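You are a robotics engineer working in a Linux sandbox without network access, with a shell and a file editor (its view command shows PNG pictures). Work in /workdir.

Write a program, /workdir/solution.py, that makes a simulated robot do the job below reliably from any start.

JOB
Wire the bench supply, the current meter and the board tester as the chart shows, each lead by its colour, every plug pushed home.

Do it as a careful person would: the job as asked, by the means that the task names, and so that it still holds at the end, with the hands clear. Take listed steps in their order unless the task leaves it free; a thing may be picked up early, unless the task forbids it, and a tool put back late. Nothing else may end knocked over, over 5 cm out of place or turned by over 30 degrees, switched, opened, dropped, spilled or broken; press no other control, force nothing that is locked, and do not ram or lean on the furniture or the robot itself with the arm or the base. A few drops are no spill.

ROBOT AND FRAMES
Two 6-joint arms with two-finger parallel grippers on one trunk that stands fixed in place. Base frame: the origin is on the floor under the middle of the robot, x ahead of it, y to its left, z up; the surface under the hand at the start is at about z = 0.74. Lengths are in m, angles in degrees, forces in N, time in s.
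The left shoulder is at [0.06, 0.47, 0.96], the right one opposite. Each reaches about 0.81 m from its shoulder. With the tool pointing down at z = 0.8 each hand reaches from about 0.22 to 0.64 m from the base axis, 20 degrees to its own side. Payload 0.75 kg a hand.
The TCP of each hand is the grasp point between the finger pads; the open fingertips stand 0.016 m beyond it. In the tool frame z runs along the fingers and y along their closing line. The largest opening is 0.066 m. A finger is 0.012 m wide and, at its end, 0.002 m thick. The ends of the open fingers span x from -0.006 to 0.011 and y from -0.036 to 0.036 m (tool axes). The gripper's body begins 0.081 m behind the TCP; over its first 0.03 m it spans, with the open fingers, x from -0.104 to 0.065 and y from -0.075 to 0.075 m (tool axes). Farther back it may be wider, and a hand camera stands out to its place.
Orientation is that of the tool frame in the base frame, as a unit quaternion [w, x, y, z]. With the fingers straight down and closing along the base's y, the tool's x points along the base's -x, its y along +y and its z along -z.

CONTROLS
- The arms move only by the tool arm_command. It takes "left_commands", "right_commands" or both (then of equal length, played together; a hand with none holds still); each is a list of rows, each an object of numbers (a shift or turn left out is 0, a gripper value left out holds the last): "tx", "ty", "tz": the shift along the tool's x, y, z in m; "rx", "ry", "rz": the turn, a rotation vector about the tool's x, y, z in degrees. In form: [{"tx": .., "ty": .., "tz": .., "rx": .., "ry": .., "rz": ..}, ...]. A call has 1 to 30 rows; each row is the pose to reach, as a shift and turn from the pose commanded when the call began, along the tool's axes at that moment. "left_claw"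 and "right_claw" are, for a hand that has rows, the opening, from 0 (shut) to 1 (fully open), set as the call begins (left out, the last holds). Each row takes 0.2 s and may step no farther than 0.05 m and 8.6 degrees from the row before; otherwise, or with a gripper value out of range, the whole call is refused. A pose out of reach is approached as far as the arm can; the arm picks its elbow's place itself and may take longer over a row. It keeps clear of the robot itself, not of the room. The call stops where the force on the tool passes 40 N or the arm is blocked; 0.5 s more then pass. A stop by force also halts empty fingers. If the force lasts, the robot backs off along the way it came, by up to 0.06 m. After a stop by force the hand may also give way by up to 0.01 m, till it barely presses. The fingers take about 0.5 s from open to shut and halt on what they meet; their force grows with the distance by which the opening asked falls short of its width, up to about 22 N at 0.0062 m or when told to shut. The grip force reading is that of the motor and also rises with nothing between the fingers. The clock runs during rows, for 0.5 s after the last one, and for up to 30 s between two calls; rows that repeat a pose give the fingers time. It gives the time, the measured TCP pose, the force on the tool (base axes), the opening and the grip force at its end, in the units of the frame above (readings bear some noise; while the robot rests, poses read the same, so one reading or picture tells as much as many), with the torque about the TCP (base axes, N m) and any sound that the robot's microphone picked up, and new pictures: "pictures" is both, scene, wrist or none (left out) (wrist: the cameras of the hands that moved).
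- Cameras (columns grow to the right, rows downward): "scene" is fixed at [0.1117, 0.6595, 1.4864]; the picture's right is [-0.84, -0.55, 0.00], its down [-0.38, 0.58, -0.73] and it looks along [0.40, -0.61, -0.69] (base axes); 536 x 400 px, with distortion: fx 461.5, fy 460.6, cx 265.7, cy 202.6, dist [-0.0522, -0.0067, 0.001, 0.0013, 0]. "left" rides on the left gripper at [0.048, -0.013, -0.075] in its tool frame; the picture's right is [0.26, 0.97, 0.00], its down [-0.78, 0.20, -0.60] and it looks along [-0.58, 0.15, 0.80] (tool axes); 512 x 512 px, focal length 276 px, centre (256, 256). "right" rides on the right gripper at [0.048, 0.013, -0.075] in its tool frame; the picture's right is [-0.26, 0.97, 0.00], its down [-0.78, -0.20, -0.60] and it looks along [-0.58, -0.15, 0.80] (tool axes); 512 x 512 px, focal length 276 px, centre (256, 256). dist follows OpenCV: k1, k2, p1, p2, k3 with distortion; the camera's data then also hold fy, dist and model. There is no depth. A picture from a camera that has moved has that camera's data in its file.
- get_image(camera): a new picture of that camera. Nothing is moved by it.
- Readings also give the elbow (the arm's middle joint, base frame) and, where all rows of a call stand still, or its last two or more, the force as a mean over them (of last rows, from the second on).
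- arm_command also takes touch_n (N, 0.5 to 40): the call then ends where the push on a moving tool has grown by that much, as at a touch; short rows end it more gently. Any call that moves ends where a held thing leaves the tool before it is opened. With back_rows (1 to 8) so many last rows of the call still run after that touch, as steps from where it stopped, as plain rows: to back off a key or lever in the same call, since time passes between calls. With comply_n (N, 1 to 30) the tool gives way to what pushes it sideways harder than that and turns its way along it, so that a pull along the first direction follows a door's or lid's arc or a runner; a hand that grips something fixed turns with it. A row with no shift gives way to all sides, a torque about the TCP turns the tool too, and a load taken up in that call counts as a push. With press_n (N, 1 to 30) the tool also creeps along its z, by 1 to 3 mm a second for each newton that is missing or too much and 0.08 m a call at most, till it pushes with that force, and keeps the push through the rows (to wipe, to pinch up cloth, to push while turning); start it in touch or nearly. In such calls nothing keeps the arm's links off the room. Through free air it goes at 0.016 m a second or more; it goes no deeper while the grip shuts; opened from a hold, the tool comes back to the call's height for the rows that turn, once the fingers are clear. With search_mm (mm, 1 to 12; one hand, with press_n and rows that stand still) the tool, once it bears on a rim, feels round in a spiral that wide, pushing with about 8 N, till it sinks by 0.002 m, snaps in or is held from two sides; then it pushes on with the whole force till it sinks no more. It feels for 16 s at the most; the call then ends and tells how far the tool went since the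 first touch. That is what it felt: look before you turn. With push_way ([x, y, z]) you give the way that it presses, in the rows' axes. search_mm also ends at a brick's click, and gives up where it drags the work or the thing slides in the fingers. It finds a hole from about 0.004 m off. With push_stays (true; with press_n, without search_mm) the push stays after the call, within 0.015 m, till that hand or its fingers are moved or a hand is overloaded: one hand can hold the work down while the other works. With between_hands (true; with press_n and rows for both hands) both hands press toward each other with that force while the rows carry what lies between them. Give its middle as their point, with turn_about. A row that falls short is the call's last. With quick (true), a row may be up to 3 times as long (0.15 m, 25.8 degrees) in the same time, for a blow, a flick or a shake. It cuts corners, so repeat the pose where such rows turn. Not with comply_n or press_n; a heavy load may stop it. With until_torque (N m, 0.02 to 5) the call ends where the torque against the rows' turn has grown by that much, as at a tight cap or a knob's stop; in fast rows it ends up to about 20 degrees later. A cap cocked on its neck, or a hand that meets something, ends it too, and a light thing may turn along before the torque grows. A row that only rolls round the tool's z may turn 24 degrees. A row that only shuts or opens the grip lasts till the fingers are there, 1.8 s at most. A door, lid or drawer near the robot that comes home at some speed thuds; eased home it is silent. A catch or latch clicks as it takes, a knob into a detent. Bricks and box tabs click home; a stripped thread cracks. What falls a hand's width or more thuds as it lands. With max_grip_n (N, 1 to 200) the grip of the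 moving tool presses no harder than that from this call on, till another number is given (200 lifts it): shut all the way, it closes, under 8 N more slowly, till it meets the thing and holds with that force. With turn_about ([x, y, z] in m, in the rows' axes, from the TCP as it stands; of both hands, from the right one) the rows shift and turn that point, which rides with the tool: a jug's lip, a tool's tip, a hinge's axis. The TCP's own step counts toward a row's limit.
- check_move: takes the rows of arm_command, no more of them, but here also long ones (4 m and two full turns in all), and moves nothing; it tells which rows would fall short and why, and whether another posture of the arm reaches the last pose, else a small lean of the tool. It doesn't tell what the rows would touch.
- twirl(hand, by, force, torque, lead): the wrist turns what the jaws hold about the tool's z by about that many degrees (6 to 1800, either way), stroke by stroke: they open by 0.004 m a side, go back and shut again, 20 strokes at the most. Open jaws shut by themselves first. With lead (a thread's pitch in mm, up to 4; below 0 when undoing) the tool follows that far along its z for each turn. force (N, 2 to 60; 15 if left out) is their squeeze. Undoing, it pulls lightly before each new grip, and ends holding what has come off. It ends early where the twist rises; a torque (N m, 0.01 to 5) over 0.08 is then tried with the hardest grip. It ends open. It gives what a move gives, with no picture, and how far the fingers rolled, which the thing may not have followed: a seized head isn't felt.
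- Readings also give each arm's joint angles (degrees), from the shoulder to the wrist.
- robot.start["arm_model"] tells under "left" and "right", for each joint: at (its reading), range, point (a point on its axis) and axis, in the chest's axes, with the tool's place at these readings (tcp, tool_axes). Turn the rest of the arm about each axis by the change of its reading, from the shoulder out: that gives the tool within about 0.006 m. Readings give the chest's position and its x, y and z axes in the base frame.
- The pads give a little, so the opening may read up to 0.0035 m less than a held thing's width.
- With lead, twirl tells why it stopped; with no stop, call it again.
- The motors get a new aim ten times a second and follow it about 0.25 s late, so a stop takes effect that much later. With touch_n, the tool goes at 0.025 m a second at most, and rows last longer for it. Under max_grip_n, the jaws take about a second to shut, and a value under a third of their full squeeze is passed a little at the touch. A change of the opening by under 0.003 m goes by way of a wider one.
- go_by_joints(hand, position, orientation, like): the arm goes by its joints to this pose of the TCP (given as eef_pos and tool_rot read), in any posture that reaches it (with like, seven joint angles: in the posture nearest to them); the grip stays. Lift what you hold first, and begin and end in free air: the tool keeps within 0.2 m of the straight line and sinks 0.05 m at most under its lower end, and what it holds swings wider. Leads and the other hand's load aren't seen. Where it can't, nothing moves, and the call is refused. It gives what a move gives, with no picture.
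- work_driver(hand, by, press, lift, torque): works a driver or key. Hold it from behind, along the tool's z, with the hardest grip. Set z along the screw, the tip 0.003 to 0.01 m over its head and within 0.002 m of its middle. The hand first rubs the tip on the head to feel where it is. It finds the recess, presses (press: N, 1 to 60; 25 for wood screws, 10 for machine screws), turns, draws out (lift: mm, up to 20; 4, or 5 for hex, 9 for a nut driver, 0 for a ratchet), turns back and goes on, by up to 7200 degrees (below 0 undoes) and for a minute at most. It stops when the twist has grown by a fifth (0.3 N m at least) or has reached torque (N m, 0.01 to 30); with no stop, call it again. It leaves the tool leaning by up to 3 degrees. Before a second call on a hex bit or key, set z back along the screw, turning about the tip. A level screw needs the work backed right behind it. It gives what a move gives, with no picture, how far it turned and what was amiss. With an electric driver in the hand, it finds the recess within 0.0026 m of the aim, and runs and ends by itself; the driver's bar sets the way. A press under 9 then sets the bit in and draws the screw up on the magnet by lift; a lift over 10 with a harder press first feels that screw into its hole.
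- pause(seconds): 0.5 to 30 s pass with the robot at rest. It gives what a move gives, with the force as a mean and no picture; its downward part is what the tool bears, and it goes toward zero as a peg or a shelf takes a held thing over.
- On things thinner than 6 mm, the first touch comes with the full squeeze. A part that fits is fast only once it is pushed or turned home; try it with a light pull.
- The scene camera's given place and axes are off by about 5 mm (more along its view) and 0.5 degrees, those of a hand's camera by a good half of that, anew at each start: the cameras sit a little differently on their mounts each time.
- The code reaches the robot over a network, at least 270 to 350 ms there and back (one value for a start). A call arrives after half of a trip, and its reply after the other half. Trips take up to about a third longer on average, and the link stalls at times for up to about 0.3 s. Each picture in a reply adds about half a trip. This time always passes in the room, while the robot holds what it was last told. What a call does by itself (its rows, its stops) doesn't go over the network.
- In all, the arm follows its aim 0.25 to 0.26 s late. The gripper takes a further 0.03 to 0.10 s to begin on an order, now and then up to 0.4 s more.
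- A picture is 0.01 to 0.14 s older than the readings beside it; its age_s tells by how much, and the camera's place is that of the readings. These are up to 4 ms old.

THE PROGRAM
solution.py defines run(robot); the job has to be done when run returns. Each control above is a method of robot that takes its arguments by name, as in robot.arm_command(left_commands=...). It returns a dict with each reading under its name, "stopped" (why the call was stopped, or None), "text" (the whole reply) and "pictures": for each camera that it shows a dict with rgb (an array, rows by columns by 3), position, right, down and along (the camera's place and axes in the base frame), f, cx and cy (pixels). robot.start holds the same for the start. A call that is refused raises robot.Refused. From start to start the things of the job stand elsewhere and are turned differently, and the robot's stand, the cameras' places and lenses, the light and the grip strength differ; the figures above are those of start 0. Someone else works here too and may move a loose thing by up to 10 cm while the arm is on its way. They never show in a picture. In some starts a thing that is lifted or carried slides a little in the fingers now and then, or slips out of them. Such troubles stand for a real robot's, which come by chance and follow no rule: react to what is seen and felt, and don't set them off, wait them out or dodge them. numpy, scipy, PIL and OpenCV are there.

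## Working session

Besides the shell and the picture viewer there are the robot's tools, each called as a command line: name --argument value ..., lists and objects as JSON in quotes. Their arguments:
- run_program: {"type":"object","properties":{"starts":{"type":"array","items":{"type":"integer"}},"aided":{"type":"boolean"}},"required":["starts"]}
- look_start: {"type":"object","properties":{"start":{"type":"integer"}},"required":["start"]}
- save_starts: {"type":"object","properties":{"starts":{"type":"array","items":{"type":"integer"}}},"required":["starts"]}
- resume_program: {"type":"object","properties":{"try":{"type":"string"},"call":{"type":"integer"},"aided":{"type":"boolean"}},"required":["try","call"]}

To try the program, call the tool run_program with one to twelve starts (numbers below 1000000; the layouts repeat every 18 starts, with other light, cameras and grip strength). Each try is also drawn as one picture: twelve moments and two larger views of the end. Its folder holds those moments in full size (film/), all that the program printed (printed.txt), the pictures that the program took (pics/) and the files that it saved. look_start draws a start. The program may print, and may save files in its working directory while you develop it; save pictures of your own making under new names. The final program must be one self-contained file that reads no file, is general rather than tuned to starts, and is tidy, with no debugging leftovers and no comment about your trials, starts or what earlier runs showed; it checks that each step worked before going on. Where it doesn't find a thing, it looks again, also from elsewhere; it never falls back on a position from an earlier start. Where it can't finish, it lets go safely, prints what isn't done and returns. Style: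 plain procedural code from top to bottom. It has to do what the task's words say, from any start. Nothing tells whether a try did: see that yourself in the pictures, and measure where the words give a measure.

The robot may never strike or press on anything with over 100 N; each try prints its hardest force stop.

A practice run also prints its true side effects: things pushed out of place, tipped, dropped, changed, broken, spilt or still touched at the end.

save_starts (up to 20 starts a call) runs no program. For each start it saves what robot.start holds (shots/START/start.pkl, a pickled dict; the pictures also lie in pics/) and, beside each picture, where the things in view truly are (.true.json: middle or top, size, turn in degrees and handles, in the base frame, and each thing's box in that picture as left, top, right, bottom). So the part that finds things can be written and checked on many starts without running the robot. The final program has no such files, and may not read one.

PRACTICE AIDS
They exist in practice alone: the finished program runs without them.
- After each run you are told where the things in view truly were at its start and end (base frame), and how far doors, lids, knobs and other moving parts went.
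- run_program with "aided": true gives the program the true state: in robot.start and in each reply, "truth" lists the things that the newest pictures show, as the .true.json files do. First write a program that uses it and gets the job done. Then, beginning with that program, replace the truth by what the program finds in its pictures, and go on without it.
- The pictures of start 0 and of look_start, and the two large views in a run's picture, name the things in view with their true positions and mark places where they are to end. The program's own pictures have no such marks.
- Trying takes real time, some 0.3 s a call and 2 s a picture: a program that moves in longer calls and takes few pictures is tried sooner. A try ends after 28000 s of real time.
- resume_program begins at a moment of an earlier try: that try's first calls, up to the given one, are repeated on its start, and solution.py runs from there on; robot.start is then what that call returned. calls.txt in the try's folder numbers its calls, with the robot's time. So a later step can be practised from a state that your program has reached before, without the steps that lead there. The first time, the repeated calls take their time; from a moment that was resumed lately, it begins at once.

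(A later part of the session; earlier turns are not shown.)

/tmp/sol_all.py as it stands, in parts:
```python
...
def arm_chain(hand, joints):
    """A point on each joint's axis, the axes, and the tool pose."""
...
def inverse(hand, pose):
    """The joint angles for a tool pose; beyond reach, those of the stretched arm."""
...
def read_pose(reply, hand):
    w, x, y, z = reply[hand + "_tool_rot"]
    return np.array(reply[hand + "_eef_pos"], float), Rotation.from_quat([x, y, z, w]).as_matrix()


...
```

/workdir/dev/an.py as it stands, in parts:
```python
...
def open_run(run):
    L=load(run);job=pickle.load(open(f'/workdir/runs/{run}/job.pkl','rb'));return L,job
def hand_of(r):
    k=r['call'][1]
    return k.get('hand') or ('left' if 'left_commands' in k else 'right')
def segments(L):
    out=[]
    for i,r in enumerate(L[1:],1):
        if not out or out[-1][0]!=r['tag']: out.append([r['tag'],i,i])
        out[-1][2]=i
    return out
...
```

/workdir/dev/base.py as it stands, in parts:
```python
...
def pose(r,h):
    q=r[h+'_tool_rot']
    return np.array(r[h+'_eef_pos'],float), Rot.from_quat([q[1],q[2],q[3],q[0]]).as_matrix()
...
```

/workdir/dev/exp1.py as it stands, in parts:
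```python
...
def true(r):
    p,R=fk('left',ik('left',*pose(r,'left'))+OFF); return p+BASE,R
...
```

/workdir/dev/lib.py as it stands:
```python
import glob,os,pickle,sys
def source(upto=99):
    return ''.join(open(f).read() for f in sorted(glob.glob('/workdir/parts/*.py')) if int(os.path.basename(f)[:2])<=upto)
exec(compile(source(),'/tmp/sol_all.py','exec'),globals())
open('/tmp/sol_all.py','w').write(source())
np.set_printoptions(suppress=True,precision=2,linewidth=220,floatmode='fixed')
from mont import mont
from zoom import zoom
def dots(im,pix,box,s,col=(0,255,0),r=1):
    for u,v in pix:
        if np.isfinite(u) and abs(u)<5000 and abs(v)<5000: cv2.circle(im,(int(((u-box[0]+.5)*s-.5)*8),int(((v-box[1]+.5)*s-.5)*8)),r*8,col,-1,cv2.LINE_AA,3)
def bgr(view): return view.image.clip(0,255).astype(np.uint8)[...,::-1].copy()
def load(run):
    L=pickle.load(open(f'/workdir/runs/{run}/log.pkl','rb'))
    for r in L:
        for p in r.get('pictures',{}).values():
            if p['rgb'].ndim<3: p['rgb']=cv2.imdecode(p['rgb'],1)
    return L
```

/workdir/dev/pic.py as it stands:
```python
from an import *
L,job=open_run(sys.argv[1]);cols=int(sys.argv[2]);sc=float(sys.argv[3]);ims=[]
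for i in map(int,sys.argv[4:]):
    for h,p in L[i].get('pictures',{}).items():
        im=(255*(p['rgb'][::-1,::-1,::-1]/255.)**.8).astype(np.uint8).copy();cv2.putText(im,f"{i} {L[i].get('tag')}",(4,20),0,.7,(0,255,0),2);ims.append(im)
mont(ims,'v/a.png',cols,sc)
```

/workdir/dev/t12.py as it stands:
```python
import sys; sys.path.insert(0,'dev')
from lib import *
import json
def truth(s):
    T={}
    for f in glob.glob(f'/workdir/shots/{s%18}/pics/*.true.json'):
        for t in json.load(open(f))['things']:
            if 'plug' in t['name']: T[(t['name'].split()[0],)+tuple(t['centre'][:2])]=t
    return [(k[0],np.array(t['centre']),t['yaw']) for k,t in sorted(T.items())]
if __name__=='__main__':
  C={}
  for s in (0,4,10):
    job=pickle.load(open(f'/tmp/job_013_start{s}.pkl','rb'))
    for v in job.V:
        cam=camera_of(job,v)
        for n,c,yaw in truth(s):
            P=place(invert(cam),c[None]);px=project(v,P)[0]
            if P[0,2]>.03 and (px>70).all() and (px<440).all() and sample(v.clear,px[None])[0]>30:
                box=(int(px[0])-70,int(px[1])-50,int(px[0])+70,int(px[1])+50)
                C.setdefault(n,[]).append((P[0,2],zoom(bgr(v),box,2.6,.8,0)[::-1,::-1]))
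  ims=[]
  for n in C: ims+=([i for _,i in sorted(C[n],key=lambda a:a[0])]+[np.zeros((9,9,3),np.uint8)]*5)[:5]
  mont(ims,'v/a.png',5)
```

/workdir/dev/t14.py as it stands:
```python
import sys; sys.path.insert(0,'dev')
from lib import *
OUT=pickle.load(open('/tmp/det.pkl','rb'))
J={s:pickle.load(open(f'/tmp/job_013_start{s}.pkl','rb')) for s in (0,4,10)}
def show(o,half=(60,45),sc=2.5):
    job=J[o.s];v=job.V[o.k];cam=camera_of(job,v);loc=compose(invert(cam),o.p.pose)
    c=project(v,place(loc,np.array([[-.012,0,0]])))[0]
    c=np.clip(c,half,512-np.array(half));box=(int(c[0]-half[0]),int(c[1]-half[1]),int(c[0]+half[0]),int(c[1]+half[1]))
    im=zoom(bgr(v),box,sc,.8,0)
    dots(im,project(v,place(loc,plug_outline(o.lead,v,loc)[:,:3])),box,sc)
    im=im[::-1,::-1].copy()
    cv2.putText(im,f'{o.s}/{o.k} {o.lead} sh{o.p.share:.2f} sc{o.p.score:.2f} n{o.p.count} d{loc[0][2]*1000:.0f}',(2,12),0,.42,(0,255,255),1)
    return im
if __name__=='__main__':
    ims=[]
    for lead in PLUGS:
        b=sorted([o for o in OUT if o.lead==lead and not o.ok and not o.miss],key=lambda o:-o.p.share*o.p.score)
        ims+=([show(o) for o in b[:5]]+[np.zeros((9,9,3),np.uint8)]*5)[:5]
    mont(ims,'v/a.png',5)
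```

View /workdir/start0/pics/000_scene.png

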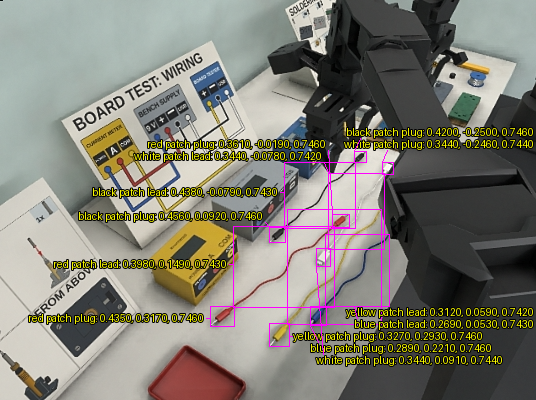

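```bash
cd /workdir && ls -l --time-style=full-iso runs/01[13]*/log.pkl runs/01[13]*/solution.py runs/01[13]*/film.png runs/012*/log.pkl runs/012*/solution.py runs/014*/log.pkl runs/014*/solution.py | awk '{print $7,$9}'; python3 dev/an.py 014_start0; cat runs/014_start0/printed.txt | head -90
```

```text
00:00:00.000000000 runs/011_start10/film.png
17:33:14.877336373 runs/011_start10/log.pkl
17:32:42.499469692 runs/011_start10/solution.py
00:00:00.000000000 runs/011_start14/film.png
17:33:20.933336101 runs/011_start14/log.pkl
17:32:51.470448544 runs/011_start14/solution.py
00:00:00.000000000 runs/011_start17/film.png
17:33:14.765336378 runs/011_start17/log.pkl
17:32:43.655093698 runs/011_start17/solution.py
00:00:00.000000000 runs/011_start4/film.png
17:33:10.897336552 runs/011_start4/log.pkl
17:32:38.485662532 runs/011_start4/solution.py
17:34:39.331647411 runs/012_start0/log.pkl
17:34:24.542323732 runs/012_start0/solution.py
00:00:00.000000000 runs/013_start0/film.png
17:57:56.613269830 runs/013_start0/log.pkl
17:54:55.301695504 runs/013_start0/solution.py
00:00:00.000000000 runs/013_start10/film.png
17:58:24.097268596 runs/013_start10/log.pkl
17:54:54.971273167 runs/013_start10/solution.py
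00:00:00.000000000 runs/013_start4/film.png
17:57:51.665270052 runs/013_start4/log.pkl
17:54:55.058237925 runs/013_start4/solution.py
18:38:09.273161480 runs/014_start0/log.pkl
18:20:41.957953420 runs/014_start0/solution.py
:1-4 calib:5-25 survey:26-41 hover black:42-43 pick black:44-51 carry:52-54 A:55-56 push:57-86 release:87-88 inspect black:89-89 hover red:90-91 pick red:92-99 carry:100-103 A:104-105 push:106-146 release:147-149 inspect red:150-150 again:151-171 inspect red:172-172 hover red:173-173 pick red:174-178 carry:179-181 A:182-183 push:184-210 release:211-212 inspect red:213-213 hover white:214-215 release:216-217 survey:218-228 hover white:229-230 release:231-232 survey:233-243 hover white:244-245 release:246-247 survey:248-258 hover white:259-260 release:261-262 survey:263-266 hover white:267-268 pick white:269-273 carry:274-276 A:277-278 push:279-324 release:325-326 survey:327-347 hover white:348-349 release:350-351 survey:352-372 hover white:373-374 release:375-376 survey:377-397 hover white:398-399 release:400-401 hover yellow:402-403 pick yellow:404-408 carry:409-411 A:412-413 push:414-445 release:446-447 inspect yellow:448-448 hover yellow:449-451 pick yellow:452-459 carry:460-462 A:463-464 push:465-472 release:473-474 survey:475-475 hover yellow:476-476 pick yellow:477-484 carry:485-487 A:488-489 push:490-518 release:519-520 inspect yellow:521-521 hover blue:522-523 pick blue:524-531 carry:532-535 A:536-537 push:538-561 release:562-564 inspect blue:565-565 hover blue:566-567 pick blue:568-573 carry:574-576 A:577-578 push:579-600 release:601-602 inspect blue:603-604
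{'': [4, 9, 0], 'calib': [21, 94, 18], 'survey': [117, 444, 81], 'hover': [31, 158, 16], 'pick': [61, 104, 9], 'carry': [29, 87, 0], 'A': [18, 36, 18], 'push': [259, 331, 0], 'release': [34, 68, 0], 'inspect': [9, 43, 8], 'again': [21, 32, 0]}
[True, True] 23 {'meter': [495.3, 252.0, 785.2], 'supply': [494.0, 37.2, 785.2], 'tester': [492.7, -177.9, 785.2]}
{'black': 2, 'red': 2, 'white': 2, 'blue': 2, 'yellow': 2}
('black', 'supply') [462. 101. 747.] 85 None
('black', 'tester') [ 421. -264.  747.] -96 ('right', 25, 6)
  low 136 1.0 [-0.1  0.4  0.2]
  grip [-1.6  0.3 -0.3] 11.2
  held 68 1.0 [0.  0.  0.5] [ 0.6 -0.6 -0.1]
  held 67 0.78 [-0.1  0.1  0.1] [0.3 0.1 0.2]
  push -0.6
  seat 0.93 115 0.78 [-0.2  0.  -0. ] [ 3.1 -0.3 -0.3]
('red', 'supply') [363. -31. 747.] -102 ('left', 30, 0)
  low 135 0.92 [-0.5 -0.5 -1.1]
  grip [ 0.8  0.5 -0.2] 11.3
  held 67 0.94 [ 0.5  0.1 -0.8] [ 1.2 -0.4  0.3]
  held 68 0.97 [ 0.2  0.1 -0.1] [ 0.4 -1.7 -0.2]
  push 2.6
  seat 0.93 122 0.92 [-3.9 -0.4  0. ] [-13.    0.1  -0.8]
  again -0.3
  seat 0.92 120 0.73 [ 0.2 -0.4  0.1] [-13.9  -0.   -0.7]
('red', 'meter') [444. 325. 747.] 77 ('left', 25, -6)
  low 137 0.89 [-0.5 -0.2  0.3]
  grip [0.4 2.1 0.2] 10.9
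  held 65 0.95 [1.5 0.2 0.4] [ 0.1 -0.2  0.3]
  held 66 0.94 [ 0.3  0.1 -0. ] [ 0.5 -1.6  0.1]
  push -1.9
  seat 0.93 119 0.61 [ 0.2 -0.3  0.1] [-12.    0.   -0.2]
('white', 'supply') [349. 103. 745.] 89 ('right', 30, 0)
('white', 'supply') [349. 104. 745.] 90 ('right', 30, 0)
('white', 'supply') [349. 104. 745.] 90 ('right', 30, 0)
('white', 'supply') [349. 103. 745.] 89 ('right', 30, 0)
('white', 'tester') [ 345. -263.  745.] -90 ('right', 30, 0)
  low 177 0.95 [-0.8  0.1 -0.1]
  grip [-0.7  0.5 -0.2] 15.1
  held 96 0.97 [0.4 0.2 0.5] [ 0.4 -0.7  0.3]
  held 95 0.92 [-0.2 -0.1  0.1] [-0.3  0.3 -0.4]
  push 7.4
('white', 'tester') [ 410. -188.  745.] -41 ('right', 30, 0)
('white', 'tester') [ 526. -418.  745.] 7 ('right', 20, 0)
('white', 'tester') [ 412. -190.  745.] -39 ('right', 30, 0)
('yellow', 'meter') [334. 302. 747.] 84 ('left', 30, 0)
  low 135 0.93 [ 0.1  0.1 -0.2]
  grip [-0.8 -0.8 -0.1] 10.7
  held 57 0.94 [ 0.9  0.1 -0.3] [0.5 0.3 0.3]
  held 59 1.0 [ 0.3  0.1 -0.1] [ 0.4 -1.1  0.2]
  push -2.4
  seat 0.87 120 0.63 [ 0.2 -0.4  0.1] [-12.7  -0.2  -0.2]
('yellow', 'tester') [ 299. -187.  747.] -93 ('right', 30, 0)
  low 135 0.98 [-0.7  0.3 -0.2]
  grip [-1.4  0.7  0.1] 10.8
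  held 58 1.0 [ 0.4 -0.   0.2] [ 0.3 -0.6 -0.3]
  held 57 1.0 [-0.1 -0.   0. ] [ 0.1 -0.1 -0.2]
  push 15.4
('yellow', 'tester') [ 479. -137.  747.] -24 ('right', 30, 0)
  low 135 0.89 [0.2 0.4 0.4]
  grip [-0.4  0.2  0.1] 11.6
  held 63 0.86 [0.5 0.2 0.2] [ 0.5 -0.1  0.2]
  held 63 0.83 [ 0.  -0.1  0. ] [ 0.5 -0.6 -0.1]
  push -1.5
  seat 0.82 117 0.77 [-0.1 -0.   0. ] [16.6  0.1 -0.3]
('blue', 'supply') [ 252. -131.  747.] -96 ('left', 30, 0)
  low 135 0.66 [ 0.1 -0.1 -2.4]
  grip [ 0.3  1.5 -0.9] 11.2
  held 66 0.96 [ 0.3  0.2 -0.9] [ 1.1 -1.   0.5]
  held 67 0.93 [ 0.2  0.1 -0.1] [ 0.4 -1.1 -0.1]
  push -2.4
  seat 0.88 120 0.73 [ 0.1 -0.5  0.1] [-14.6  -0.1  -0.2]
('blue', 'meter') [296. 234. 747.] 81 ('left', 30, 0)
  low 135 0.65 [-0.1  0.1 -0.9]
  grip [ 0.1 -0.5 -0.3] 11.1
  held 63 0.97 [ 0.8  0.1 -0.6] [ 0.7  0.1 -0.1]
  held 62 0.88 [-0.6  0.   0.2] [-0.2  0.7  0.4]
  push -2.6
  seat 0.89 119 0.69 [-0.1 -0.3  0.1] [-9.3  0.2 -0.5]
```

View /workdir/runs/014_start0/film.png

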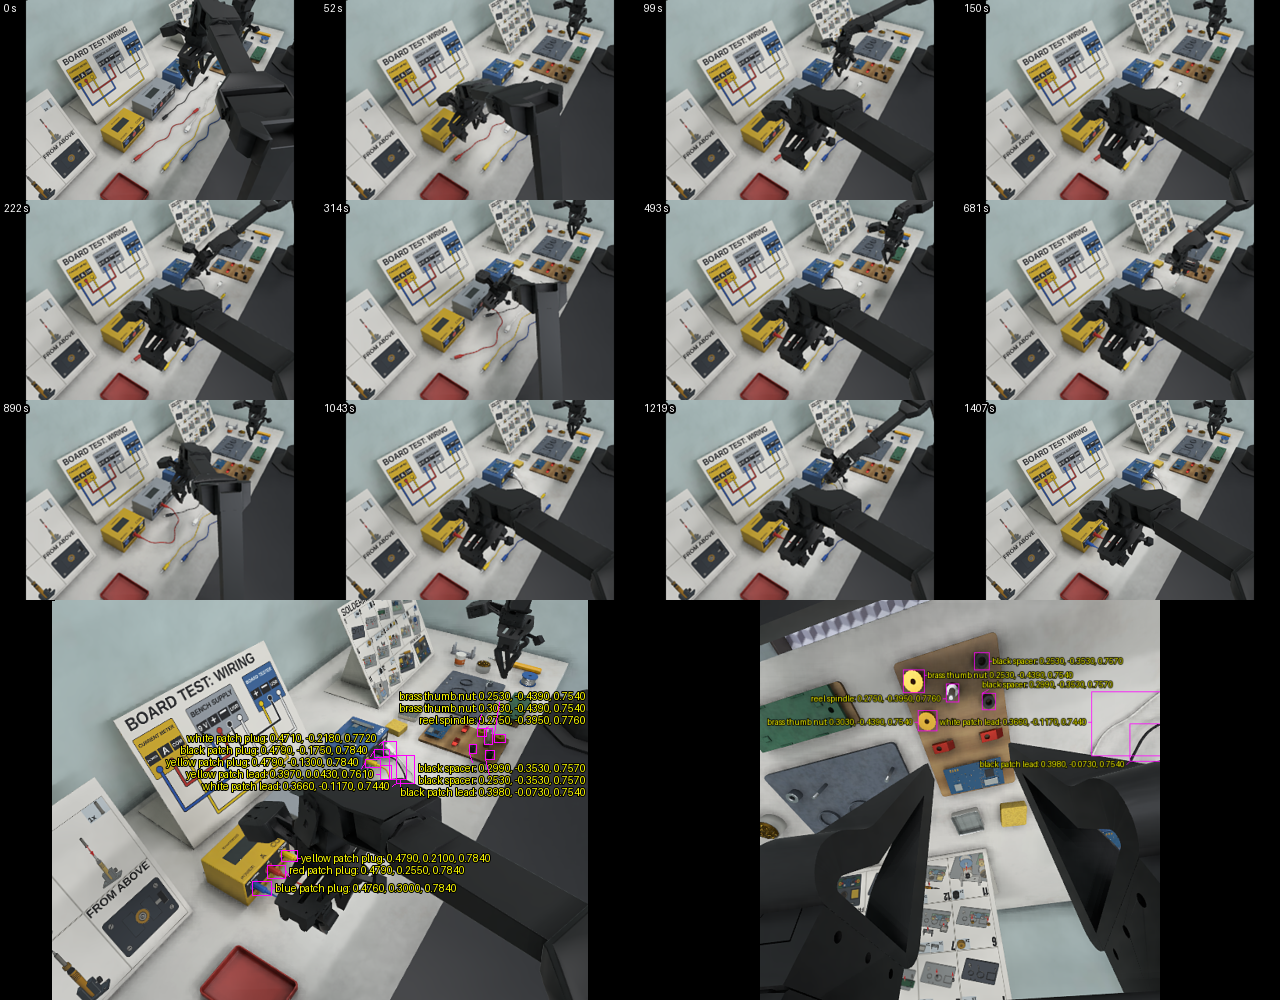

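```bash
cd /workdir && python3 dev/an.py 014_start0 56 86 183 210 | cut -c1-170
```

```text
('black', 'tester') right [ 45.0  31.0 103.0 -32.0  33.0  69.0]
56 [-44.5  -0.5  11.5] rot [0.0 0.0 0.0] lead [-0.1 -0.3 -0.8  0.0  0.2 -0.1] F [-5.0 -5.0  2.0] gap 11.2 
57 [-42.2   1.1  12.5] rot [-0.1 -0.2 -0.1] lead [ 0.1 -0.4 -0.6 -0.5  0.3  0.5] F [-5.0 -6.0  1.0] gap 11.2 
58 [-40.2   0.2  13.0] rot [-0.4 -0.6 -0.7] lead [-0.1 -0.4 -0.6  0.3 -0.1 -0.7] F [-5.0 -6.0  2.0] gap 11.2 
59 [-39.2  -0.5  12.2] rot [-0.4 -0.2 -0.2] lead [-0.1 -0.3 -0.8  0.1 -0.0 -0.4] F [-5.0 -5.0  3.0] gap 11.2 
60 [-37.7   0.3  12.7] rot [-0.3 -0.3 -0.2] lead [-0.1 -0.3 -0.7  0.1 -0.1 -0.3] F [-6.0 -5.0  2.0] gap 11.2 
61 [-37.0   0.6  12.0] rot [-0.3 -0.2 -0.2] lead [-0.2 -0.4 -0.7  0.1 -0.1 -0.3] F [-6.0 -5.0  2.0] gap 11.2 
62 [-35.9  -0.3  11.8] rot [-0.3 -0.2 -0.2] lead [-0.1 -0.4 -0.7 -0.0 -0.0 -0.1] F [-5.0 -6.0  3.0] gap 11.2 
63 [-35.4   0.2  12.2] rot [-0.3 -0.2 -0.1] lead [-0.2 -0.4 -0.8 -0.1 -0.0  0.1] F [-4.0 -5.0  2.0] gap 11.2 
64 [-33.9   0.6  12.4] rot [-0.2 -0.3 -0.2] lead [-0.1 -0.5 -0.6 -0.2  0.0  0.3] F [-6.0 -6.0  2.0] gap 11.2 
65 [-32.8   0.7  12.9] rot [-0.2 -0.3 -0.3] lead [-0.2 -0.4 -0.6 -0.3  0.0  0.2] F [-6.0 -5.0  1.0] gap 11.2 
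66 [-31.4  -0.4  12.8] rot [-0.2 -0.3 -0.5] lead [-0.1 -0.4 -0.6 -0.2 -0.0 -0.0] F [-5.0 -5.0  2.0] gap 11.2 
67 [-29.6  -0.0  12.4] rot [-0.3 -0.4 -0.4] lead [-0.2 -0.4 -0.6  0.0  0.0 -0.3] F [-5.0 -5.0  3.0] gap 11.2 
68 [-28.7   0.5  12.3] rot [-0.2 -0.4 -0.3] lead [-0.2 -0.3 -0.8  0.2  0.2 -0.6] F [-6.0 -4.0  1.0] gap 11.2 
69 [-28.0   0.4  12.3] rot [-0.3 -0.4  0.0] lead [-0.6 -0.3 -1.0  0.4  0.3 -0.5] F [-6.0 -4.0  2.0] gap 11.2 
70 [-27.1   0.4  12.4] rot [-0.5 -0.3  0.0] lead [-1.1 -0.4 -0.9  0.3  0.1 -0.3] F [-8.0 -5.0  1.0] gap 11.2 
71 [-26.5   0.1  12.5] rot [-0.2 -0.2 -0.1] lead [-1.4 -0.4 -1.1 -0.0  0.3 -0.1] F [-7.0 -1.0  3.0] gap 11.2 
72 [-25.0   0.2  12.5] rot [-0.0 -0.3 -0.3] lead [-1.8 -0.4 -1.1 -0.0  0.4 -0.2] F [-9.0 -3.0  1.0] gap 11.2 
73 [-23.3   0.3  12.6] rot [-0.2 -0.3 -0.3] lead [-1.8 -0.4 -1.0 -0.1  0.3 -0.1] F [-10.0  -3.0   1.0] gap 11.2 
74 [-21.6   0.2  12.3] rot [-0.1 -0.3 -0.5] lead [-1.8 -0.5 -1.0 -0.1  0.4 -0.3] F [-10.0  -4.0   2.0] gap 11.2 
75 [-21.1   0.5  12.7] rot [-0.2  0.2 -0.4] lead [-1.8 -0.4 -0.8 -1.0 -0.1  0.5] F [-12.0  -5.0   3.0] gap 11.2 
76 [-20.4   0.5  12.4] rot [-0.3  0.2 -0.5] lead [-2.4 -0.6 -0.6 -1.3 -0.4  0.7] F [-13.0  -3.0   3.0] gap 11.2 
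77 [-19.7   0.5  12.4] rot [-0.2 -0.1 -0.5] lead [-2.8 -0.6 -0.8 -1.2 -0.4  0.4] F [-12.0  -1.0   4.0] gap 11.2 
78 [-19.4   0.5  12.4] rot [-0.2 -0.1 -0.5] lead [-3.3 -0.6 -0.8 -1.4 -0.5  0.5] F [-13.0  -0.0   4.0] gap 11.2 
79 [-17.5   0.3  12.6] rot [-0.2 -0.5 -0.4] lead [-4.0 -0.8 -0.9 -0.8 -0.3  0.0] F [-12.0   2.0   1.0] gap 11.2 
80 [-17.2   0.3  12.5] rot [-0.2 -0.5 -0.4] lead [-4.0 -0.6 -1.2 -0.4 -0.1 -0.6] F [-14.0   0.0   2.0] gap 11.2 
81 [-15.0   0.1  12.4] rot [-0.1 -0.4 -0.1] lead [-4.4 -0.7 -1.1 -0.9  0.1  0.2] F [-18.0  -2.0   3.0] gap 11.2 
82 [-15.0   0.1  12.4] rot [-0.1 -0.3 -0.1] lead [-4.2 -0.4 -1.5 -0.9  0.3  0.1] F [-20.0  -3.0   3.0] gap 11.2 
83 [-14.9   0.1  12.4] rot [-0.2  0.1 -0.4] lead [-5.0 -0.6 -1.3 -1.5 -0.2  0.5] F [-23.0  -3.0   3.0] gap 11.2 
84 [-14.8   0.1  12.4] rot [-0.2  0.1 -0.4] lead [-5.7 -0.7 -1.3 -1.8 -0.3  0.8] F [-25.0  -4.0   4.0] gap 11.2 
85 [-14.7   0.1  12.3] rot [-0.0  0.1 -0.8] lead [-6.4 -0.8 -1.4 -2.1 -0.4  0.6] F [-24.0   2.0   5.0] gap 11.3 
86 [-14.9   0.4  12.3] rot [-0.1  0.1 -0.8] lead [-0.1 -1.0 -0.2  0.1 -0.2 -0.2] F [2.0 2.0 1.0] gap 11.2 
('red', 'meter') left [ 35.0  25.0 114.0 -36.0  26.0  68.0]
183 [-44.6   0.4  11.0] rot [0.0 0.0 0.0] lead [-0.3 -0.4 -0.7  0.7 -0.1 -0.9] F [-7.0  5.0  2.0] gap 10.9 
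184 [-42.8   1.0  11.9] rot [-1.0  1.6  0.1] lead [-0.1 -0.4 -0.9  0.1  0.4 -0.3] F [-6.0  4.0  1.0] gap 10.9 
185 [-40.0   0.3  13.6] rot [-0.8  1.6 -0.1] lead [-0.0 -0.4 -0.6 -0.5  0.0  0.4] F [-7.0  5.0  1.0] gap 10.9 
186 [-37.8   0.4  12.5] rot [-0.7  1.6  0.0] lead [-0.0 -0.4 -0.7 -0.5 -0.1  0.1] F [-6.0  4.0  2.0] gap 10.9 
187 [-36.1   0.2  12.4] rot [-0.8  1.5 -0.1] lead [-0.1 -0.3 -0.8 -0.3 -0.0 -0.1] F [-8.0  5.0  1.0] gap 10.9 
188 [-34.4   0.2  12.6] rot [-0.7  1.6 -0.6] lead [ 0.0 -0.3 -0.8 -0.6  0.0  0.7] F [-6.0  4.0  1.0] gap 10.9 
189 [-32.0  -0.6  13.7] rot [-0.7  1.4 -0.3] lead [-0.0 -0.3 -0.7 -0.4 -0.1  0.5] F [-7.0  5.0  3.0] gap 10.9 
190 [-29.8  -0.6  13.0] rot [-0.8  1.4 -0.1] lead [-0.1 -0.3 -0.7 -0.1 -0.1 -0.1] F [-7.0  5.0  2.0] gap 10.9 
191 [-27.6   0.3  11.9] rot [-0.8  1.4 -0.1] lead [-0.1 -0.3 -0.9  0.4  0.2 -0.6] F [-7.0  4.0  2.0] gap 10.9 
192 [-25.2  -0.4  12.6] rot [-0.8  1.5 -0.1] lead [-0.2 -0.4 -0.7  0.3 -0.0 -0.5] F [-9.0  4.0  3.0] gap 10.9 
193 [-24.1  -0.5  12.7] rot [-0.8  1.6 -0.1] lead [-0.3 -0.3 -0.9  0.3 -0.1 -0.7] F [-11.0   6.0   4.0] gap 10.9 
194 [-23.7  -0.5  12.8] rot [-0.6  1.7 -0.1] lead [-0.6 -0.3 -0.9  0.2 -0.4 -0.7] F [-11.0   5.0   3.0] gap 10.9 
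195 [-22.8  -0.2  13.0] rot [-0.8  1.9 -0.5] lead [-0.8 -0.3 -0.9 -0.7 -0.5  0.6] F [-10.0   2.0   2.0] gap 10.9 
196 [-21.1  -0.2  12.7] rot [-0.7  1.6 -0.4] lead [-1.1 -0.4 -0.8 -0.5 -0.5  0.5] F [-8.0  2.0  2.0] gap 10.9 
197 [-19.9  -0.3  12.6] rot [-0.7  1.5 -0.2] lead [-1.1 -0.4 -0.9 -0.3 -0.5  0.1] F [-12.0   4.0   4.0] gap 10.9 
198 [-19.3  -0.3  12.6] rot [-0.7  1.6 -0.3] lead [-1.3 -0.4 -1.0 -0.4 -0.6  0.3] F [-14.0   5.0   2.0] gap 10.9 
199 [-18.3  -0.5  12.6] rot [-1.0  1.5  0.1] lead [-1.6 -0.5 -1.1 -0.5 -0.4 -0.1] F [-13.0   3.0   5.0] gap 10.9 
200 [-17.9  -0.4  12.6] rot [-0.9  1.5 -0.3] lead [-1.8 -0.4 -1.3 -0.5 -0.3  0.1] F [-15.0   4.0   4.0] gap 10.9 
201 [-17.1  -0.5  12.6] rot [-0.8  1.7 -0.1] lead [-2.3 -0.6 -1.1 -0.9 -0.6  0.4] F [-18.0   4.0   3.0] gap 10.9 
202 [-16.7  -0.5  12.6] rot [-0.7  1.6 -0.2] lead [-2.6 -0.6 -1.2 -0.7 -0.7  0.3] F [-16.0   2.0   4.0] gap 10.9 
203 [-15.0  -0.7  12.4] rot [-1.0  1.4 -0.3] lead [-2.9 -0.7 -1.3 -0.8 -0.3  0.4] F [-15.0   1.0   1.0] gap 10.9 
204 [-14.1  -0.7  12.3] rot [-1.0  1.3 -0.3] lead [-3.0 -0.6 -1.6 -0.3  0.1 -0.2] F [-16.0   1.0   2.0] gap 10.9 
205 [-13.3  -0.6  12.5] rot [-1.0  1.3 -0.3] lead [-3.2 -0.6 -1.8 -0.2  0.3 -0.4] F [-20.0   1.0  -0.0] gap 10.9 
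206 [-13.1  -0.6  12.4] rot [-0.9  1.4 -0.3] lead [-3.6 -0.6 -2.0 -0.1  0.3 -0.5] F [-21.0   1.0  -0.0] gap 10.9 
207 [-13.0  -0.7  12.6] rot [-0.8  1.8 -0.3] lead [-4.1 -0.7 -1.9 -0.9 -0.2  0.4] F [-25.0   2.0   0.0] gap 10.9 
208 [-13.1  -0.9  12.5] rot [-0.7  1.8 -0.2] lead [-4.7 -0.9 -1.9 -1.0 -0.5  0.4] F [-26.0   0.0   0.0] gap 10.9 
209 [-12.9  -0.9  12.5] rot [-0.8  1.9 -0.1] lead [-4.8 -1.0 -1.7 -1.7 -0.7  0.9] F [-25.0  -1.0   1.0] gap 10.9 
210 [-13.0  -0.1  12.4] rot [-0.7  1.9  0.0] lead [ 0.0 -0.9 -0.4  0.2 -0.1 -0.2] F [-2.0  1.0  0.0] gap 10.9 
```

```bash
cd /workdir && python3 dev/an.py 014_start0 105 146 | cut -c1-170 | awk 'NR<3 || NR%2==0'; python3 dev/an.py 014_start0 577 600 | cut -c1-170; cat dev/x_ik.py; ls dev/t2[0-4].py; head -5 runs/014_start0/calls.txt | cut -c1-400
```

```text
('red', 'supply') left [ 53.0  43.0  80.0 -34.0  45.0  78.0]
105 [-43.9   1.0  12.1] rot [0.0 0.0 0.0] lead [-0.1 -0.4 -0.7 -0.3 -0.2  0.0] F [-7.0  9.0  3.0] gap 11.2 
107 [-41.6   1.0  12.4] rot [-0.4  1.4  0.0] lead [-0.0 -0.3 -1.0 -0.2  0.1  0.0] F [-5.0  6.0  1.0] gap 11.2 
109 [-41.2   0.6  12.7] rot [-0.4  1.4  0.0] lead [-0.0 -0.4 -1.1 -0.3  0.1  0.2] F [-6.0  8.0  3.0] gap 11.2 
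111 [-38.6  -0.1  14.2] rot [-0.5  1.3  0.1] lead [-0.0 -0.3 -0.8 -0.4 -0.1  0.1] F [-7.0  8.0  3.0] gap 11.2 
113 [-37.2  -0.5  13.0] rot [-0.5  1.3  0.0] lead [-0.1 -0.4 -0.8 -0.3 -0.0 -0.1] F [-7.0  8.0  2.0] gap 11.2 
115 [-35.5   0.6  13.1] rot [-0.4  1.3  0.1] lead [-0.1 -0.5 -0.7 -0.2 -0.2 -0.2] F [-5.0  6.0  2.0] gap 11.2 
117 [-34.5   0.2  13.7] rot [-0.5  1.3  0.0] lead [-0.1 -0.4 -0.7 -0.2 -0.2 -0.2] F [-7.0  8.0  2.0] gap 11.2 
119 [-34.0   0.5  13.6] rot [-0.5  1.3  0.0] lead [-0.1 -0.2 -1.1 -0.1 -0.0 -0.3] F [-7.0  8.0  2.0] gap 11.2 
121 [-33.7   0.1  13.1] rot [-0.5  1.3  0.0] lead [-0.1 -0.2 -1.1 -0.1  0.1 -0.3] F [-6.0  7.0  2.0] gap 11.2 
123 [-33.5  -0.2  13.2] rot [-0.5  1.3  0.0] lead [-0.2 -0.2 -1.0 -0.0  0.1 -0.4] F [-6.0  7.0  2.0] gap 11.2 
125 [-32.7   0.4  13.2] rot [-0.5  1.1  0.1] lead [-0.2 -0.2 -1.2  0.2  0.3 -0.7] F [-3.0  3.0  1.0] gap 11.2 
127 [-32.5  -0.6  13.4] rot [-0.5  1.5  0.0] lead [-0.1 -0.3 -0.9 -0.3  0.3  0.0] F [-8.0  9.0  2.0] gap 11.2 
129 [-31.7   1.0  12.6] rot [-0.3  1.1  0.2] lead [-0.2 -0.2 -1.2  0.2  0.3 -0.4] F [-8.0  9.0  3.0] gap 11.2 
131 [-29.0   2.5  13.1] rot [-0.4  1.5  0.4] lead [-0.7 -0.3 -1.0 -0.2  0.1  0.0] F [-8.0  5.0  2.0] gap 11.2 
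133 [-25.9  -0.3  13.6] rot [-0.3  1.2  0.0] lead [-0.1 -0.3 -0.9  0.1 -0.1 -0.4] F [-9.0 11.0  3.0] gap 11.2 
135 [-23.9  -0.3  13.5] rot [-0.6  1.3  0.2] lead [-0.9 -0.3 -1.0 -0.2  0.1 -0.3] F [-10.0   9.0   4.0] gap 11.2 
137 [-21.2  -0.4  13.4] rot [-0.5  1.2 -0.1] lead [-1.9 -0.4 -1.0 -0.1  0.1  0.0] F [-10.0   7.0   2.0] gap 11.2 
139 [-19.8  -0.6  13.7] rot [-0.6  1.5  0.2] lead [-2.0 -0.4 -0.9 -0.5 -0.1 -0.0] F [-10.0   6.0   3.0] gap 11.2 
141 [-18.9  -0.6  13.6] rot [-0.7  1.5  0.1] lead [-3.5 -0.4 -1.1 -0.9  0.0  0.3] F [-14.0   6.0   3.0] gap 11.2 
143 [-18.0  -0.6  13.5] rot [-0.7  1.4  0.1] lead [-5.2 -0.5 -1.2 -1.1  0.1  0.3] F [-17.0   4.0   2.0] gap 11.2 
145 [-17.3  -0.7  13.6] rot [-0.7  1.4  0.1] lead [-6.9 -0.6 -1.2 -1.3  0.1  0.4] F [-18.0   0.0   0.0] gap 11.2 
('blue', 'meter') left [ 36.0  16.0 135.0 -75.0  20.0 109.0]
577 [-105.4    1.2   12.6] rot [0.0 0.0 0.0] lead [ 0.1 -0.0  0.1 -0.3 -0.2  0.1] F [ 1.0 -0.0  3.0] gap 11.1 
578 [-40.1   0.3  11.4] rot [-0.7 -0.1 -0.3] lead [-0.2 -0.2 -1.1  1.5 -0.0 -1.5] F [-5.0  1.0  4.0] gap 11.1 
579 [-37.7  -0.9  12.6] rot [-0.7 -0.6 -0.6] lead [ 0.1 -0.3 -0.8 -1.3 -0.0  1.2] F [-5.0  3.0  4.0] gap 11.1 
580 [-34.1  -2.2  14.1] rot [-0.8 -1.1 -0.7] lead [-0.1 -0.2 -0.6 -0.9  0.1  0.7] F [-5.0  4.0  4.0] gap 11.1 
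581 [-31.3  -0.5  12.6] rot [-0.5 -1.0 -0.8] lead [-0.1 -0.2 -0.9  0.3  0.2 -0.4] F [-7.0  4.0  3.0] gap 11.1 
582 [-29.0  -0.6  12.2] rot [-0.6 -1.0 -0.7] lead [-0.3 -0.2 -1.1  1.5  0.3 -1.7] F [-7.0  3.0  3.0] gap 11.1 
583 [-24.7  -0.5  13.6] rot [-0.6 -0.8 -0.4] lead [-0.1 -0.2 -0.6 -0.2  0.0 -0.1] F [-4.0  1.0  1.0] gap 11.0 
584 [-22.4  -0.5  13.0] rot [-0.5 -0.8 -0.5] lead [-0.4 -0.1 -0.9  0.4 -0.1 -0.9] F [-10.0   4.0   7.0] gap 11.4 
585 [-20.6  -0.5  12.6] rot [-0.5 -0.8 -0.5] lead [-0.5 -0.0 -1.0  0.7 -0.2 -1.4] F [-13.0   5.0   7.0] gap 11.4 
586 [-20.2  -0.3  12.6] rot [-0.2 -0.6 -1.1] lead [-0.6  0.1 -1.1  0.1 -0.2 -0.2] F [-13.0   4.0   8.0] gap 11.4 
587 [-19.4  -0.6  12.1] rot [-0.6 -0.6 -0.4] lead [-0.9 -0.1 -1.1 -0.3 -0.2 -0.4] F [-13.0   4.0  10.0] gap 11.4 
588 [-19.1  -0.6  12.0] rot [-0.5 -0.5 -0.7] lead [-1.1 -0.1 -1.2 -0.9 -0.2  0.2] F [-16.0   4.0   8.0] gap 11.4 
589 [-18.4  -0.5  12.0] rot [-0.5 -0.6 -0.8] lead [-1.5 -0.2 -1.3 -1.0 -0.2  0.5] F [-13.0   3.0   6.0] gap 11.4 
590 [-17.0  -0.8  12.0] rot [-0.5 -1.0 -0.8] lead [-1.8 -0.4 -1.3  0.2 -0.1 -0.6] F [-14.0   2.0   4.0] gap 11.4 
591 [-16.6  -0.8  12.0] rot [-0.5 -1.0 -0.8] lead [-1.9 -0.4 -1.6  1.0  0.0 -1.5] F [-16.0   2.0   4.0] gap 11.4 
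592 [-15.3  -0.8  12.3] rot [-0.5 -0.9 -0.9] lead [-2.2 -0.5 -1.5  0.6  0.0 -0.9] F [-14.0   1.0   2.0] gap 11.4 
593 [-14.9  -0.9  12.3] rot [-0.6 -0.8 -0.8] lead [-2.4 -0.4 -1.7  0.5  0.2 -0.9] F [-19.0   2.0   4.0] gap 11.4 
594 [-14.7  -1.0  12.2] rot [-0.4 -0.7 -0.7] lead [-2.8 -0.6 -1.7  0.0 -0.1 -0.5] F [-21.0   2.0   4.0] gap 11.4 
595 [-14.7  -1.1  12.2] rot [-0.6 -0.7 -0.5] lead [-3.3 -0.6 -1.9 -0.2 -0.1 -0.5] F [-23.0   1.0   6.0] gap 11.4 
596 [-14.6  -1.2  12.2] rot [-0.5 -0.5 -0.6] lead [-3.7 -0.8 -1.8 -1.4 -0.3  0.8] F [-26.0   2.0   6.0] gap 11.4 
597 [-14.3  -1.2  12.1] rot [-0.7 -0.6 -0.3] lead [-4.2 -0.9 -1.9 -1.6 -0.2  0.6] F [-24.0  -2.0   6.0] gap 11.4 
598 [-12.8  -0.9  12.5] rot [-0.9 -1.0 -0.3] lead [-4.4 -1.0 -2.0 -0.4 -0.0 -0.8] F [-23.0  -4.0   3.0] gap 11.4 
599 [-12.6  -0.9  12.4] rot [-0.5 -0.9 -0.7] lead [-4.5 -0.9 -2.2  0.0 -0.1 -1.1] F [-27.0  -1.0   5.0] gap 11.4 
600 [-12.8  -0.4  12.7] rot [-0.6 -0.8 -0.4] lead [ 0.0 -0.7 -0.3 -0.5 -0.1  0.3] F [-1.0 -0.0  2.0] gap 11.4 
def run(robot):
    job=new_job(robot);h='right';arm=job.arms[h]
    take_aim(job,h,0.0)
    go(job,h,(np.array([.40,-.22,.86]),tool_axes(0,30)))
    for j,st,n in ((5,.1,14),(0,-.04,14),(4,.1,14),(3,.15,14),(2,-.1,14)):
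        robot.tag=f'rows{j+1}'
        for k in range(n):
            a=arm.aim.copy();a[j]+=st;send(job,h,[a,a])
    robot.tag='same'
    for k in range(4): send(job,h,[arm.aim]*2)
    for j,st,n in ((3,.15,10),(0,-.04,8),(4,.1,8)):
        robot.tag=f'joints{j+1}'
        for k in range(n):
            a=arm.aim.copy();a[j]+=st;p,R=forward(h,a);x,y,z,w=Rotation.from_matrix(R).as_quat()
            job.reply=robot.go_by_joints(hand=h,position=p.tolist(),orientation=[w,x,y,z],like=np.insert(a,2,0).tolist());arm.aim=a
dev/t20.py
dev/t21.py
dev/t22.py
dev/t23.py
dev/t24.py
1 0.9 s go_by_joints
2 4.3 s arm_command
3 5.4 s go_by_joints
4 9.3 s arm_command
5 13.7 s arm_command
```

```bash
cd /workdir && cat > dev/t26.py <<'E'
from an import *
L,job=open_run('014_start0')
rows=[]
for t,a,b in segments(L):
    if t in('push','again'):
        X=[]
        for i in range(a,b):
            r=L[i];h=hand_of(r);q=inverse(h,read_pose(r,h));P,A,pose=arm_chain(h,q)
            if r['stopped'] or r['call'][0]!='arm_command':continue
            tau=-(np.cross(A,pose[0]-P)@np.array(r[h+'_ft_force'])+A@np.array(r[h+'_wrist_torque']))
            X.append(np.r_[tau,np.radians(r['aim'][h]-q)])
        X=np.array(X);print(t,h,q.round(),'tau end',X[-1,:6]-X[2,:6],'lead',np.degrees(X[-1,6:]-X[2,6:]));rows.append(X-X.mean(0))
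X=np.vstack(rows)
for j in range(6):
    t,l=X[:,j],X[:,6+j];print(j+1,(t@l)/(l@l),(t@t)/(t@l),np.corrcoef(t,l)[0,1])
E
python3 dev/t26.py
```

```text
push right [ 42.00  34.00  96.00 -30.00  35.00  65.00] tau end [-8.16 -0.52 -2.87 -2.25 -0.23 -0.13] lead [-6.25 -0.50 -0.54 -2.27 -0.39  0.98]
push left [ 51.00  46.00  74.00 -29.00  46.00  72.00] tau end [-8.60 -1.05 -0.74 -1.81  0.81  0.24] lead [-6.84 -0.24 -0.08 -1.06  0.02  0.31]
again left [ 51.00  48.00  74.00 -33.00  47.00  75.00] tau end [-1.10  2.40  4.39  0.62  2.36  0.08] lead [ 0.18 -0.05  0.93 -0.04 -0.16 -0.33]
push left [ 32.00  29.00 106.00 -25.00  29.00  54.00] tau end [-6.24 -2.73 -5.59 -1.46 -1.44  0.27] lead [-4.77 -0.60 -1.02 -1.21 -0.58  0.77]
push right [ 39.00  28.00 110.00 -46.00  24.00  78.00] tau end [-1.18 -0.73  0.11 -0.38  0.65 -0.16] lead [-0.66 -0.27  0.12 -0.93  0.07  0.83]
push left [ 38.00  31.00 105.00 -41.00  28.00  75.00] tau end [-6.69  1.47 -5.30 -1.79 -1.00 -0.04] lead [-6.00  0.99 -1.10 -0.40 -0.09 -1.24]
push right [ 49.00  36.00  94.00 -39.00  35.00  77.00] tau end [-3.61  1.18  2.18 -0.23  1.40  0.05] lead [-3.16 -0.22  0.93 -0.90 -0.62  0.87]
push right [ 47.00  38.00  90.00 -37.00  37.00  74.00] tau end [-8.68 -1.34 -3.29 -2.33  0.23 -0.02] lead [-7.47 -0.53 -0.25 -1.85 -0.38  0.59]
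push left [ 47.00  41.00  84.00 -31.00  40.00  71.00] tau end [-9.31  4.12 -0.12 -2.05 -0.17 -0.11] lead [-6.68  0.71  0.27 -2.00 -0.94  0.41]
push left [ 28.00  25.00 117.00 -55.00  18.00  80.00] tau end [-5.39 -1.86 -5.90 -1.00  0.25  0.09] lead [-4.41 -0.76 -1.27 -0.25 -0.26 -0.73]
1 70.06814636875701 72.00132354768824 0.986484065009354
2 87.71294904619445 186.48411990228178 0.685821236301968
3 223.2366543011818 357.4115028830762 0.7903118424336156
4 36.65634044614364 74.60882407314939 0.7009377580931084
5 9.983769532978098 1851.9847713832821 0.07342239856685154
6 1.5571211906735412 44.11632973495827 0.18787176716567422
```

```bash
cd /workdir && cat > dev/t27.py <<'E'
import json,glob
for s in range(18):
    T={}
    for f in glob.glob(f'/workdir/shots/{s}/pics/*.true.json'):
        for t in json.load(open(f))['things']:
            if 'patch' not in t['name']: T.setdefault(t['name'],set()).add(tuple(t['centre'][:2]))
    print(s,{k[:14]:sorted(v)[0] for k,v in T.items()})
E
python3 dev/t27.py | cut -c1-260; python3 dev/t19.py | tail -21 | cut -c1-200
```

```text
0 {'black spacer': (0.253, -0.353)}
1 {'black spacer': (0.299, -0.453)}
2 {'scrap tray': (0.435, 0.45)}
3 {'black spacer': (0.349, -0.353)}
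4 {'black spacer': (0.303, -0.303)}
5 {'scrap tray': (0.385, 0.4)}
6 {'scrap tray': (0.385, 0.4), 'black spacer': (0.299, -0.403)}
7 {'red toe clamp': (0.345, -0.406)}
8 {'black spacer': (0.299, -0.403)}
9 {'black spacer': (0.299, -0.403)}
10 {'scrap tray': (0.385, 0.4)}
11 {'scrap tray': (0.385, 0.4)}
12 {'scrap tray': (0.385, 0.4)}
13 {'black spacer': (0.299, -0.403)}
14 {'red toe clamp': (0.345, -0.406), 'black spacer': (0.299, -0.403)}
15 {'black spacer': (0.253, -0.403)}
16 {'black spacer': (0.299, -0.403)}
17 {'black spacer': (0.299, -0.303)}
[[61.0, 28.0], [4.0, -100.0], [-1.0, 16.0], [52.0, -7.0], [45.0, 70.0], [55.0, -49.0], [52.0, -45.0], [-5.0, -50.0], [76.0, -23.0], [23.0, -47.0], [5.0, -57.0], [-0.0, -102.0], [11.0, -41.0], [65.0, -
[[50, 50], [0, -100], [0, 0], [50, 0], [50, 50], [50, -50], [50, -50], [0, -50], [50, 0], [0, -50], [0, -50], [0, -100], [0, -50], [50, -50], [0, -100], [0, -50], [0, -50], [50, 0]]
0 l20/-6 r30/0 l30/0 l30/0 l30/0 r30/0 l30/0 l30/-6 l30/0 r30/0
1 r25/-6 r30/0 l30/0 r30/0 r30/0 r30/0 l30/0 l30/0 l30/0 r30/-6
2 bla:NONE(0.51,0.15) bla:NONE(0.48,-0.19) l20/0 l35/0 r30/0 r30/0 l30/0 l30/0 l30/0 r30/0
3 l25/-6 r25/6 l30/-6 l30/0 r35/-6 r30/0 l30/0 l30/0 l30/0 r30/0
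4 l25/-6 r25/0 l30/-12 l30/0 l30/0 r30/0 l30/0 l30/0 l30/0 r25/0
5 l30/0 r30/0 l30/0 r30/0 r30/0 r30/0 l30/0 l30/0 yel:NONE(0.23,0.16) r30/0
6 l30/0 r30/0 l20/-6 l30/6 r30/0 r30/0 l30/0 blu:NONE(0.38,-0.18) l30/0
7 bla:NONE(0.46,0.00) r30/0 l30/0 l30/6 r35/0 r30/0 l30/0 l30/0 l30/0 r30/0
8 l20/-6 r30/0 l30/0 l30/0 r40/-6 r30/0 l30/0 l30/0 l30/0 r30/0
9 l30/0 r30/0 l30/0 l30/0 r30/0 r30/0 l30/0 l30/-6 l30/0 r30/0
10 l30/-6 r30/0 l30/0 r30/6 r30/0 r30/0 l30/0 l30/0 yel:NONE(0.21,0.34) yel:NONE(0.21,-0.13)
11 bla:NONE(0.45,0.02) r25/6 l30/0 l30/0 r40/0 r30/0 l30/0 l30/0 l20/12 yel:NONE(0.22,-0.30)
12 l30/0 bla:NONE(0.47,-0.18) l30/0 r30/0 whi:NONE(0.46,0.00) r25/6 l30/0 l30/0 l30/0 r30/0
13 l30/0 r30/0 l30/0 l30/0 r30/0 r30/0 l30/0 l30/0 l30/6 yel:NONE(0.22,-0.26)
14 r35/-12 r30/0 l30/0 r25/12 r30/0 r30/0 l30/0 r30/0 l30/0
15 l25/0 r25/6 l30/-6 r30/0 r30/0 r30/0 l30/0 l40/-6 l30/0 r30/-12
16 bla:NONE(0.45,0.17) bla:NONE(0.46,-0.18) l30/-6 l35/0 r30/0 r30/0 l30/0 r30/0 l30/0 r30/0
17 l30/0 r30/0 l30/0 l30/0 r35/0 r30/0 l30/0 l30/0 l30/0 r30/0
0.02534560097588433
```

```bash
cd /workdir && python3 dev/pic.py 014_start0 3 0.75 215 268 349 374 399 219 && ls /tmp/job_013* 2>/dev/null; cat dev/t13.py dev/t15.py | head -60
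```

```text
/tmp/job_013_start0.pkl
/tmp/job_013_start10.pkl
/tmp/job_013_start4.pkl
import sys; sys.path.insert(0,'dev')
from lib import *
from t12 import truth
import time
OUT=[]
for s,dx,dy in ((0,0,0),(4,50,50),(10,0,-50)):
    job=pickle.load(open(f'/tmp/job_013_start{s}.pkl','rb'));job.filled=set()
    B=job.boxes['supply'];G=compose(B,invert((np.array([492+dx,40+dy,784])*MM,np.eye(3))))
    T=[(n,place(G,c),y) for n,c,y in truth(s)]
    t=time.time()
    for k,v in enumerate(job.V):
        flat=top_view(job,v)
        for lead in PLUGS:
            F=find_plugs(job,v,lead);hit=set()
            for p in F:
                mid=place(p.pose,np.array([(PLUGS[lead][0][0][0]+PLUGS[lead][2][-1][0])/2*MM,0,0]))
                d,i=min((np.linalg.norm(mid-c),i) for i,(n,c,y) in enumerate(T) if n==lead)
                e=p.pose[1].T@(mid-T[i][1])/MM;dyaw=(heading(p.pose[1])-T[i][2])%180-90
                ok=d<.006 and abs(dyaw)<12
                if ok:hit.add(i)
                OUT.append(SimpleNamespace(s=s,k=k,lead=lead,ok=ok,p=p,e=e,dyaw=dyaw,i=i,miss=False))
            for i,(n,c,y) in enumerate(T):
                if n==lead and i not in hit:
                    cell=np.round((c[:2]-flat[2])/MM+np.outer([-24,0,24],[-np.sin(np.radians(y)),np.cos(np.radians(y))])).astype(int)
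                    if (cell>0).all() and (cell<flat[1].shape).all() and flat[1][cell[:,0],cell[:,1]].all(): OUT.append(SimpleNamespace(s=s,k=k,lead=lead,ok=False,miss=True,c=c,i=i))
    print(s,(time.time()-t)/len(job.V))
pickle.dump(OUT,open('/tmp/det.pkl','wb'))
for lead in PLUGS:
    g=[o for o in OUT if o.lead==lead and o.ok];b=[o for o in OUT if o.lead==lead and not o.ok and not o.miss];m=[o for o in OUT if o.lead==lead and o.miss]
    print(lead,len(g),len(b),len(m),'err',np.mean([np.r_[o.e,o.dyaw] for o in g],0),np.std([np.r_[o.e,o.dyaw] for o in g],0))
    print('  good share',np.percentile([o.p.share for o in g],[0,10,50,90]),'score',np.percentile([o.p.score for o in g],[0,10,50,90]))
    print('  bad',[(round(o.p.share,2),round(o.p.score,2)) for o in sorted(b,key=lambda o:-o.p.share*o.p.score)[:8]])
    print('  miss',[(o.s,o.k,o.i) for o in m])
from t14 import *
ims=[]
b=sorted([o for o in OUT if o.lead=='white' and not o.ok and not o.miss],key=lambda o:-o.p.sureness)
g=sorted([o for o in OUT if o.lead=='white' and o.ok],key=lambda o:o.p.sureness)
mont([show(o,(60,45),2) for o in b[:6]+g[:6]],'v/a.png',6)
```

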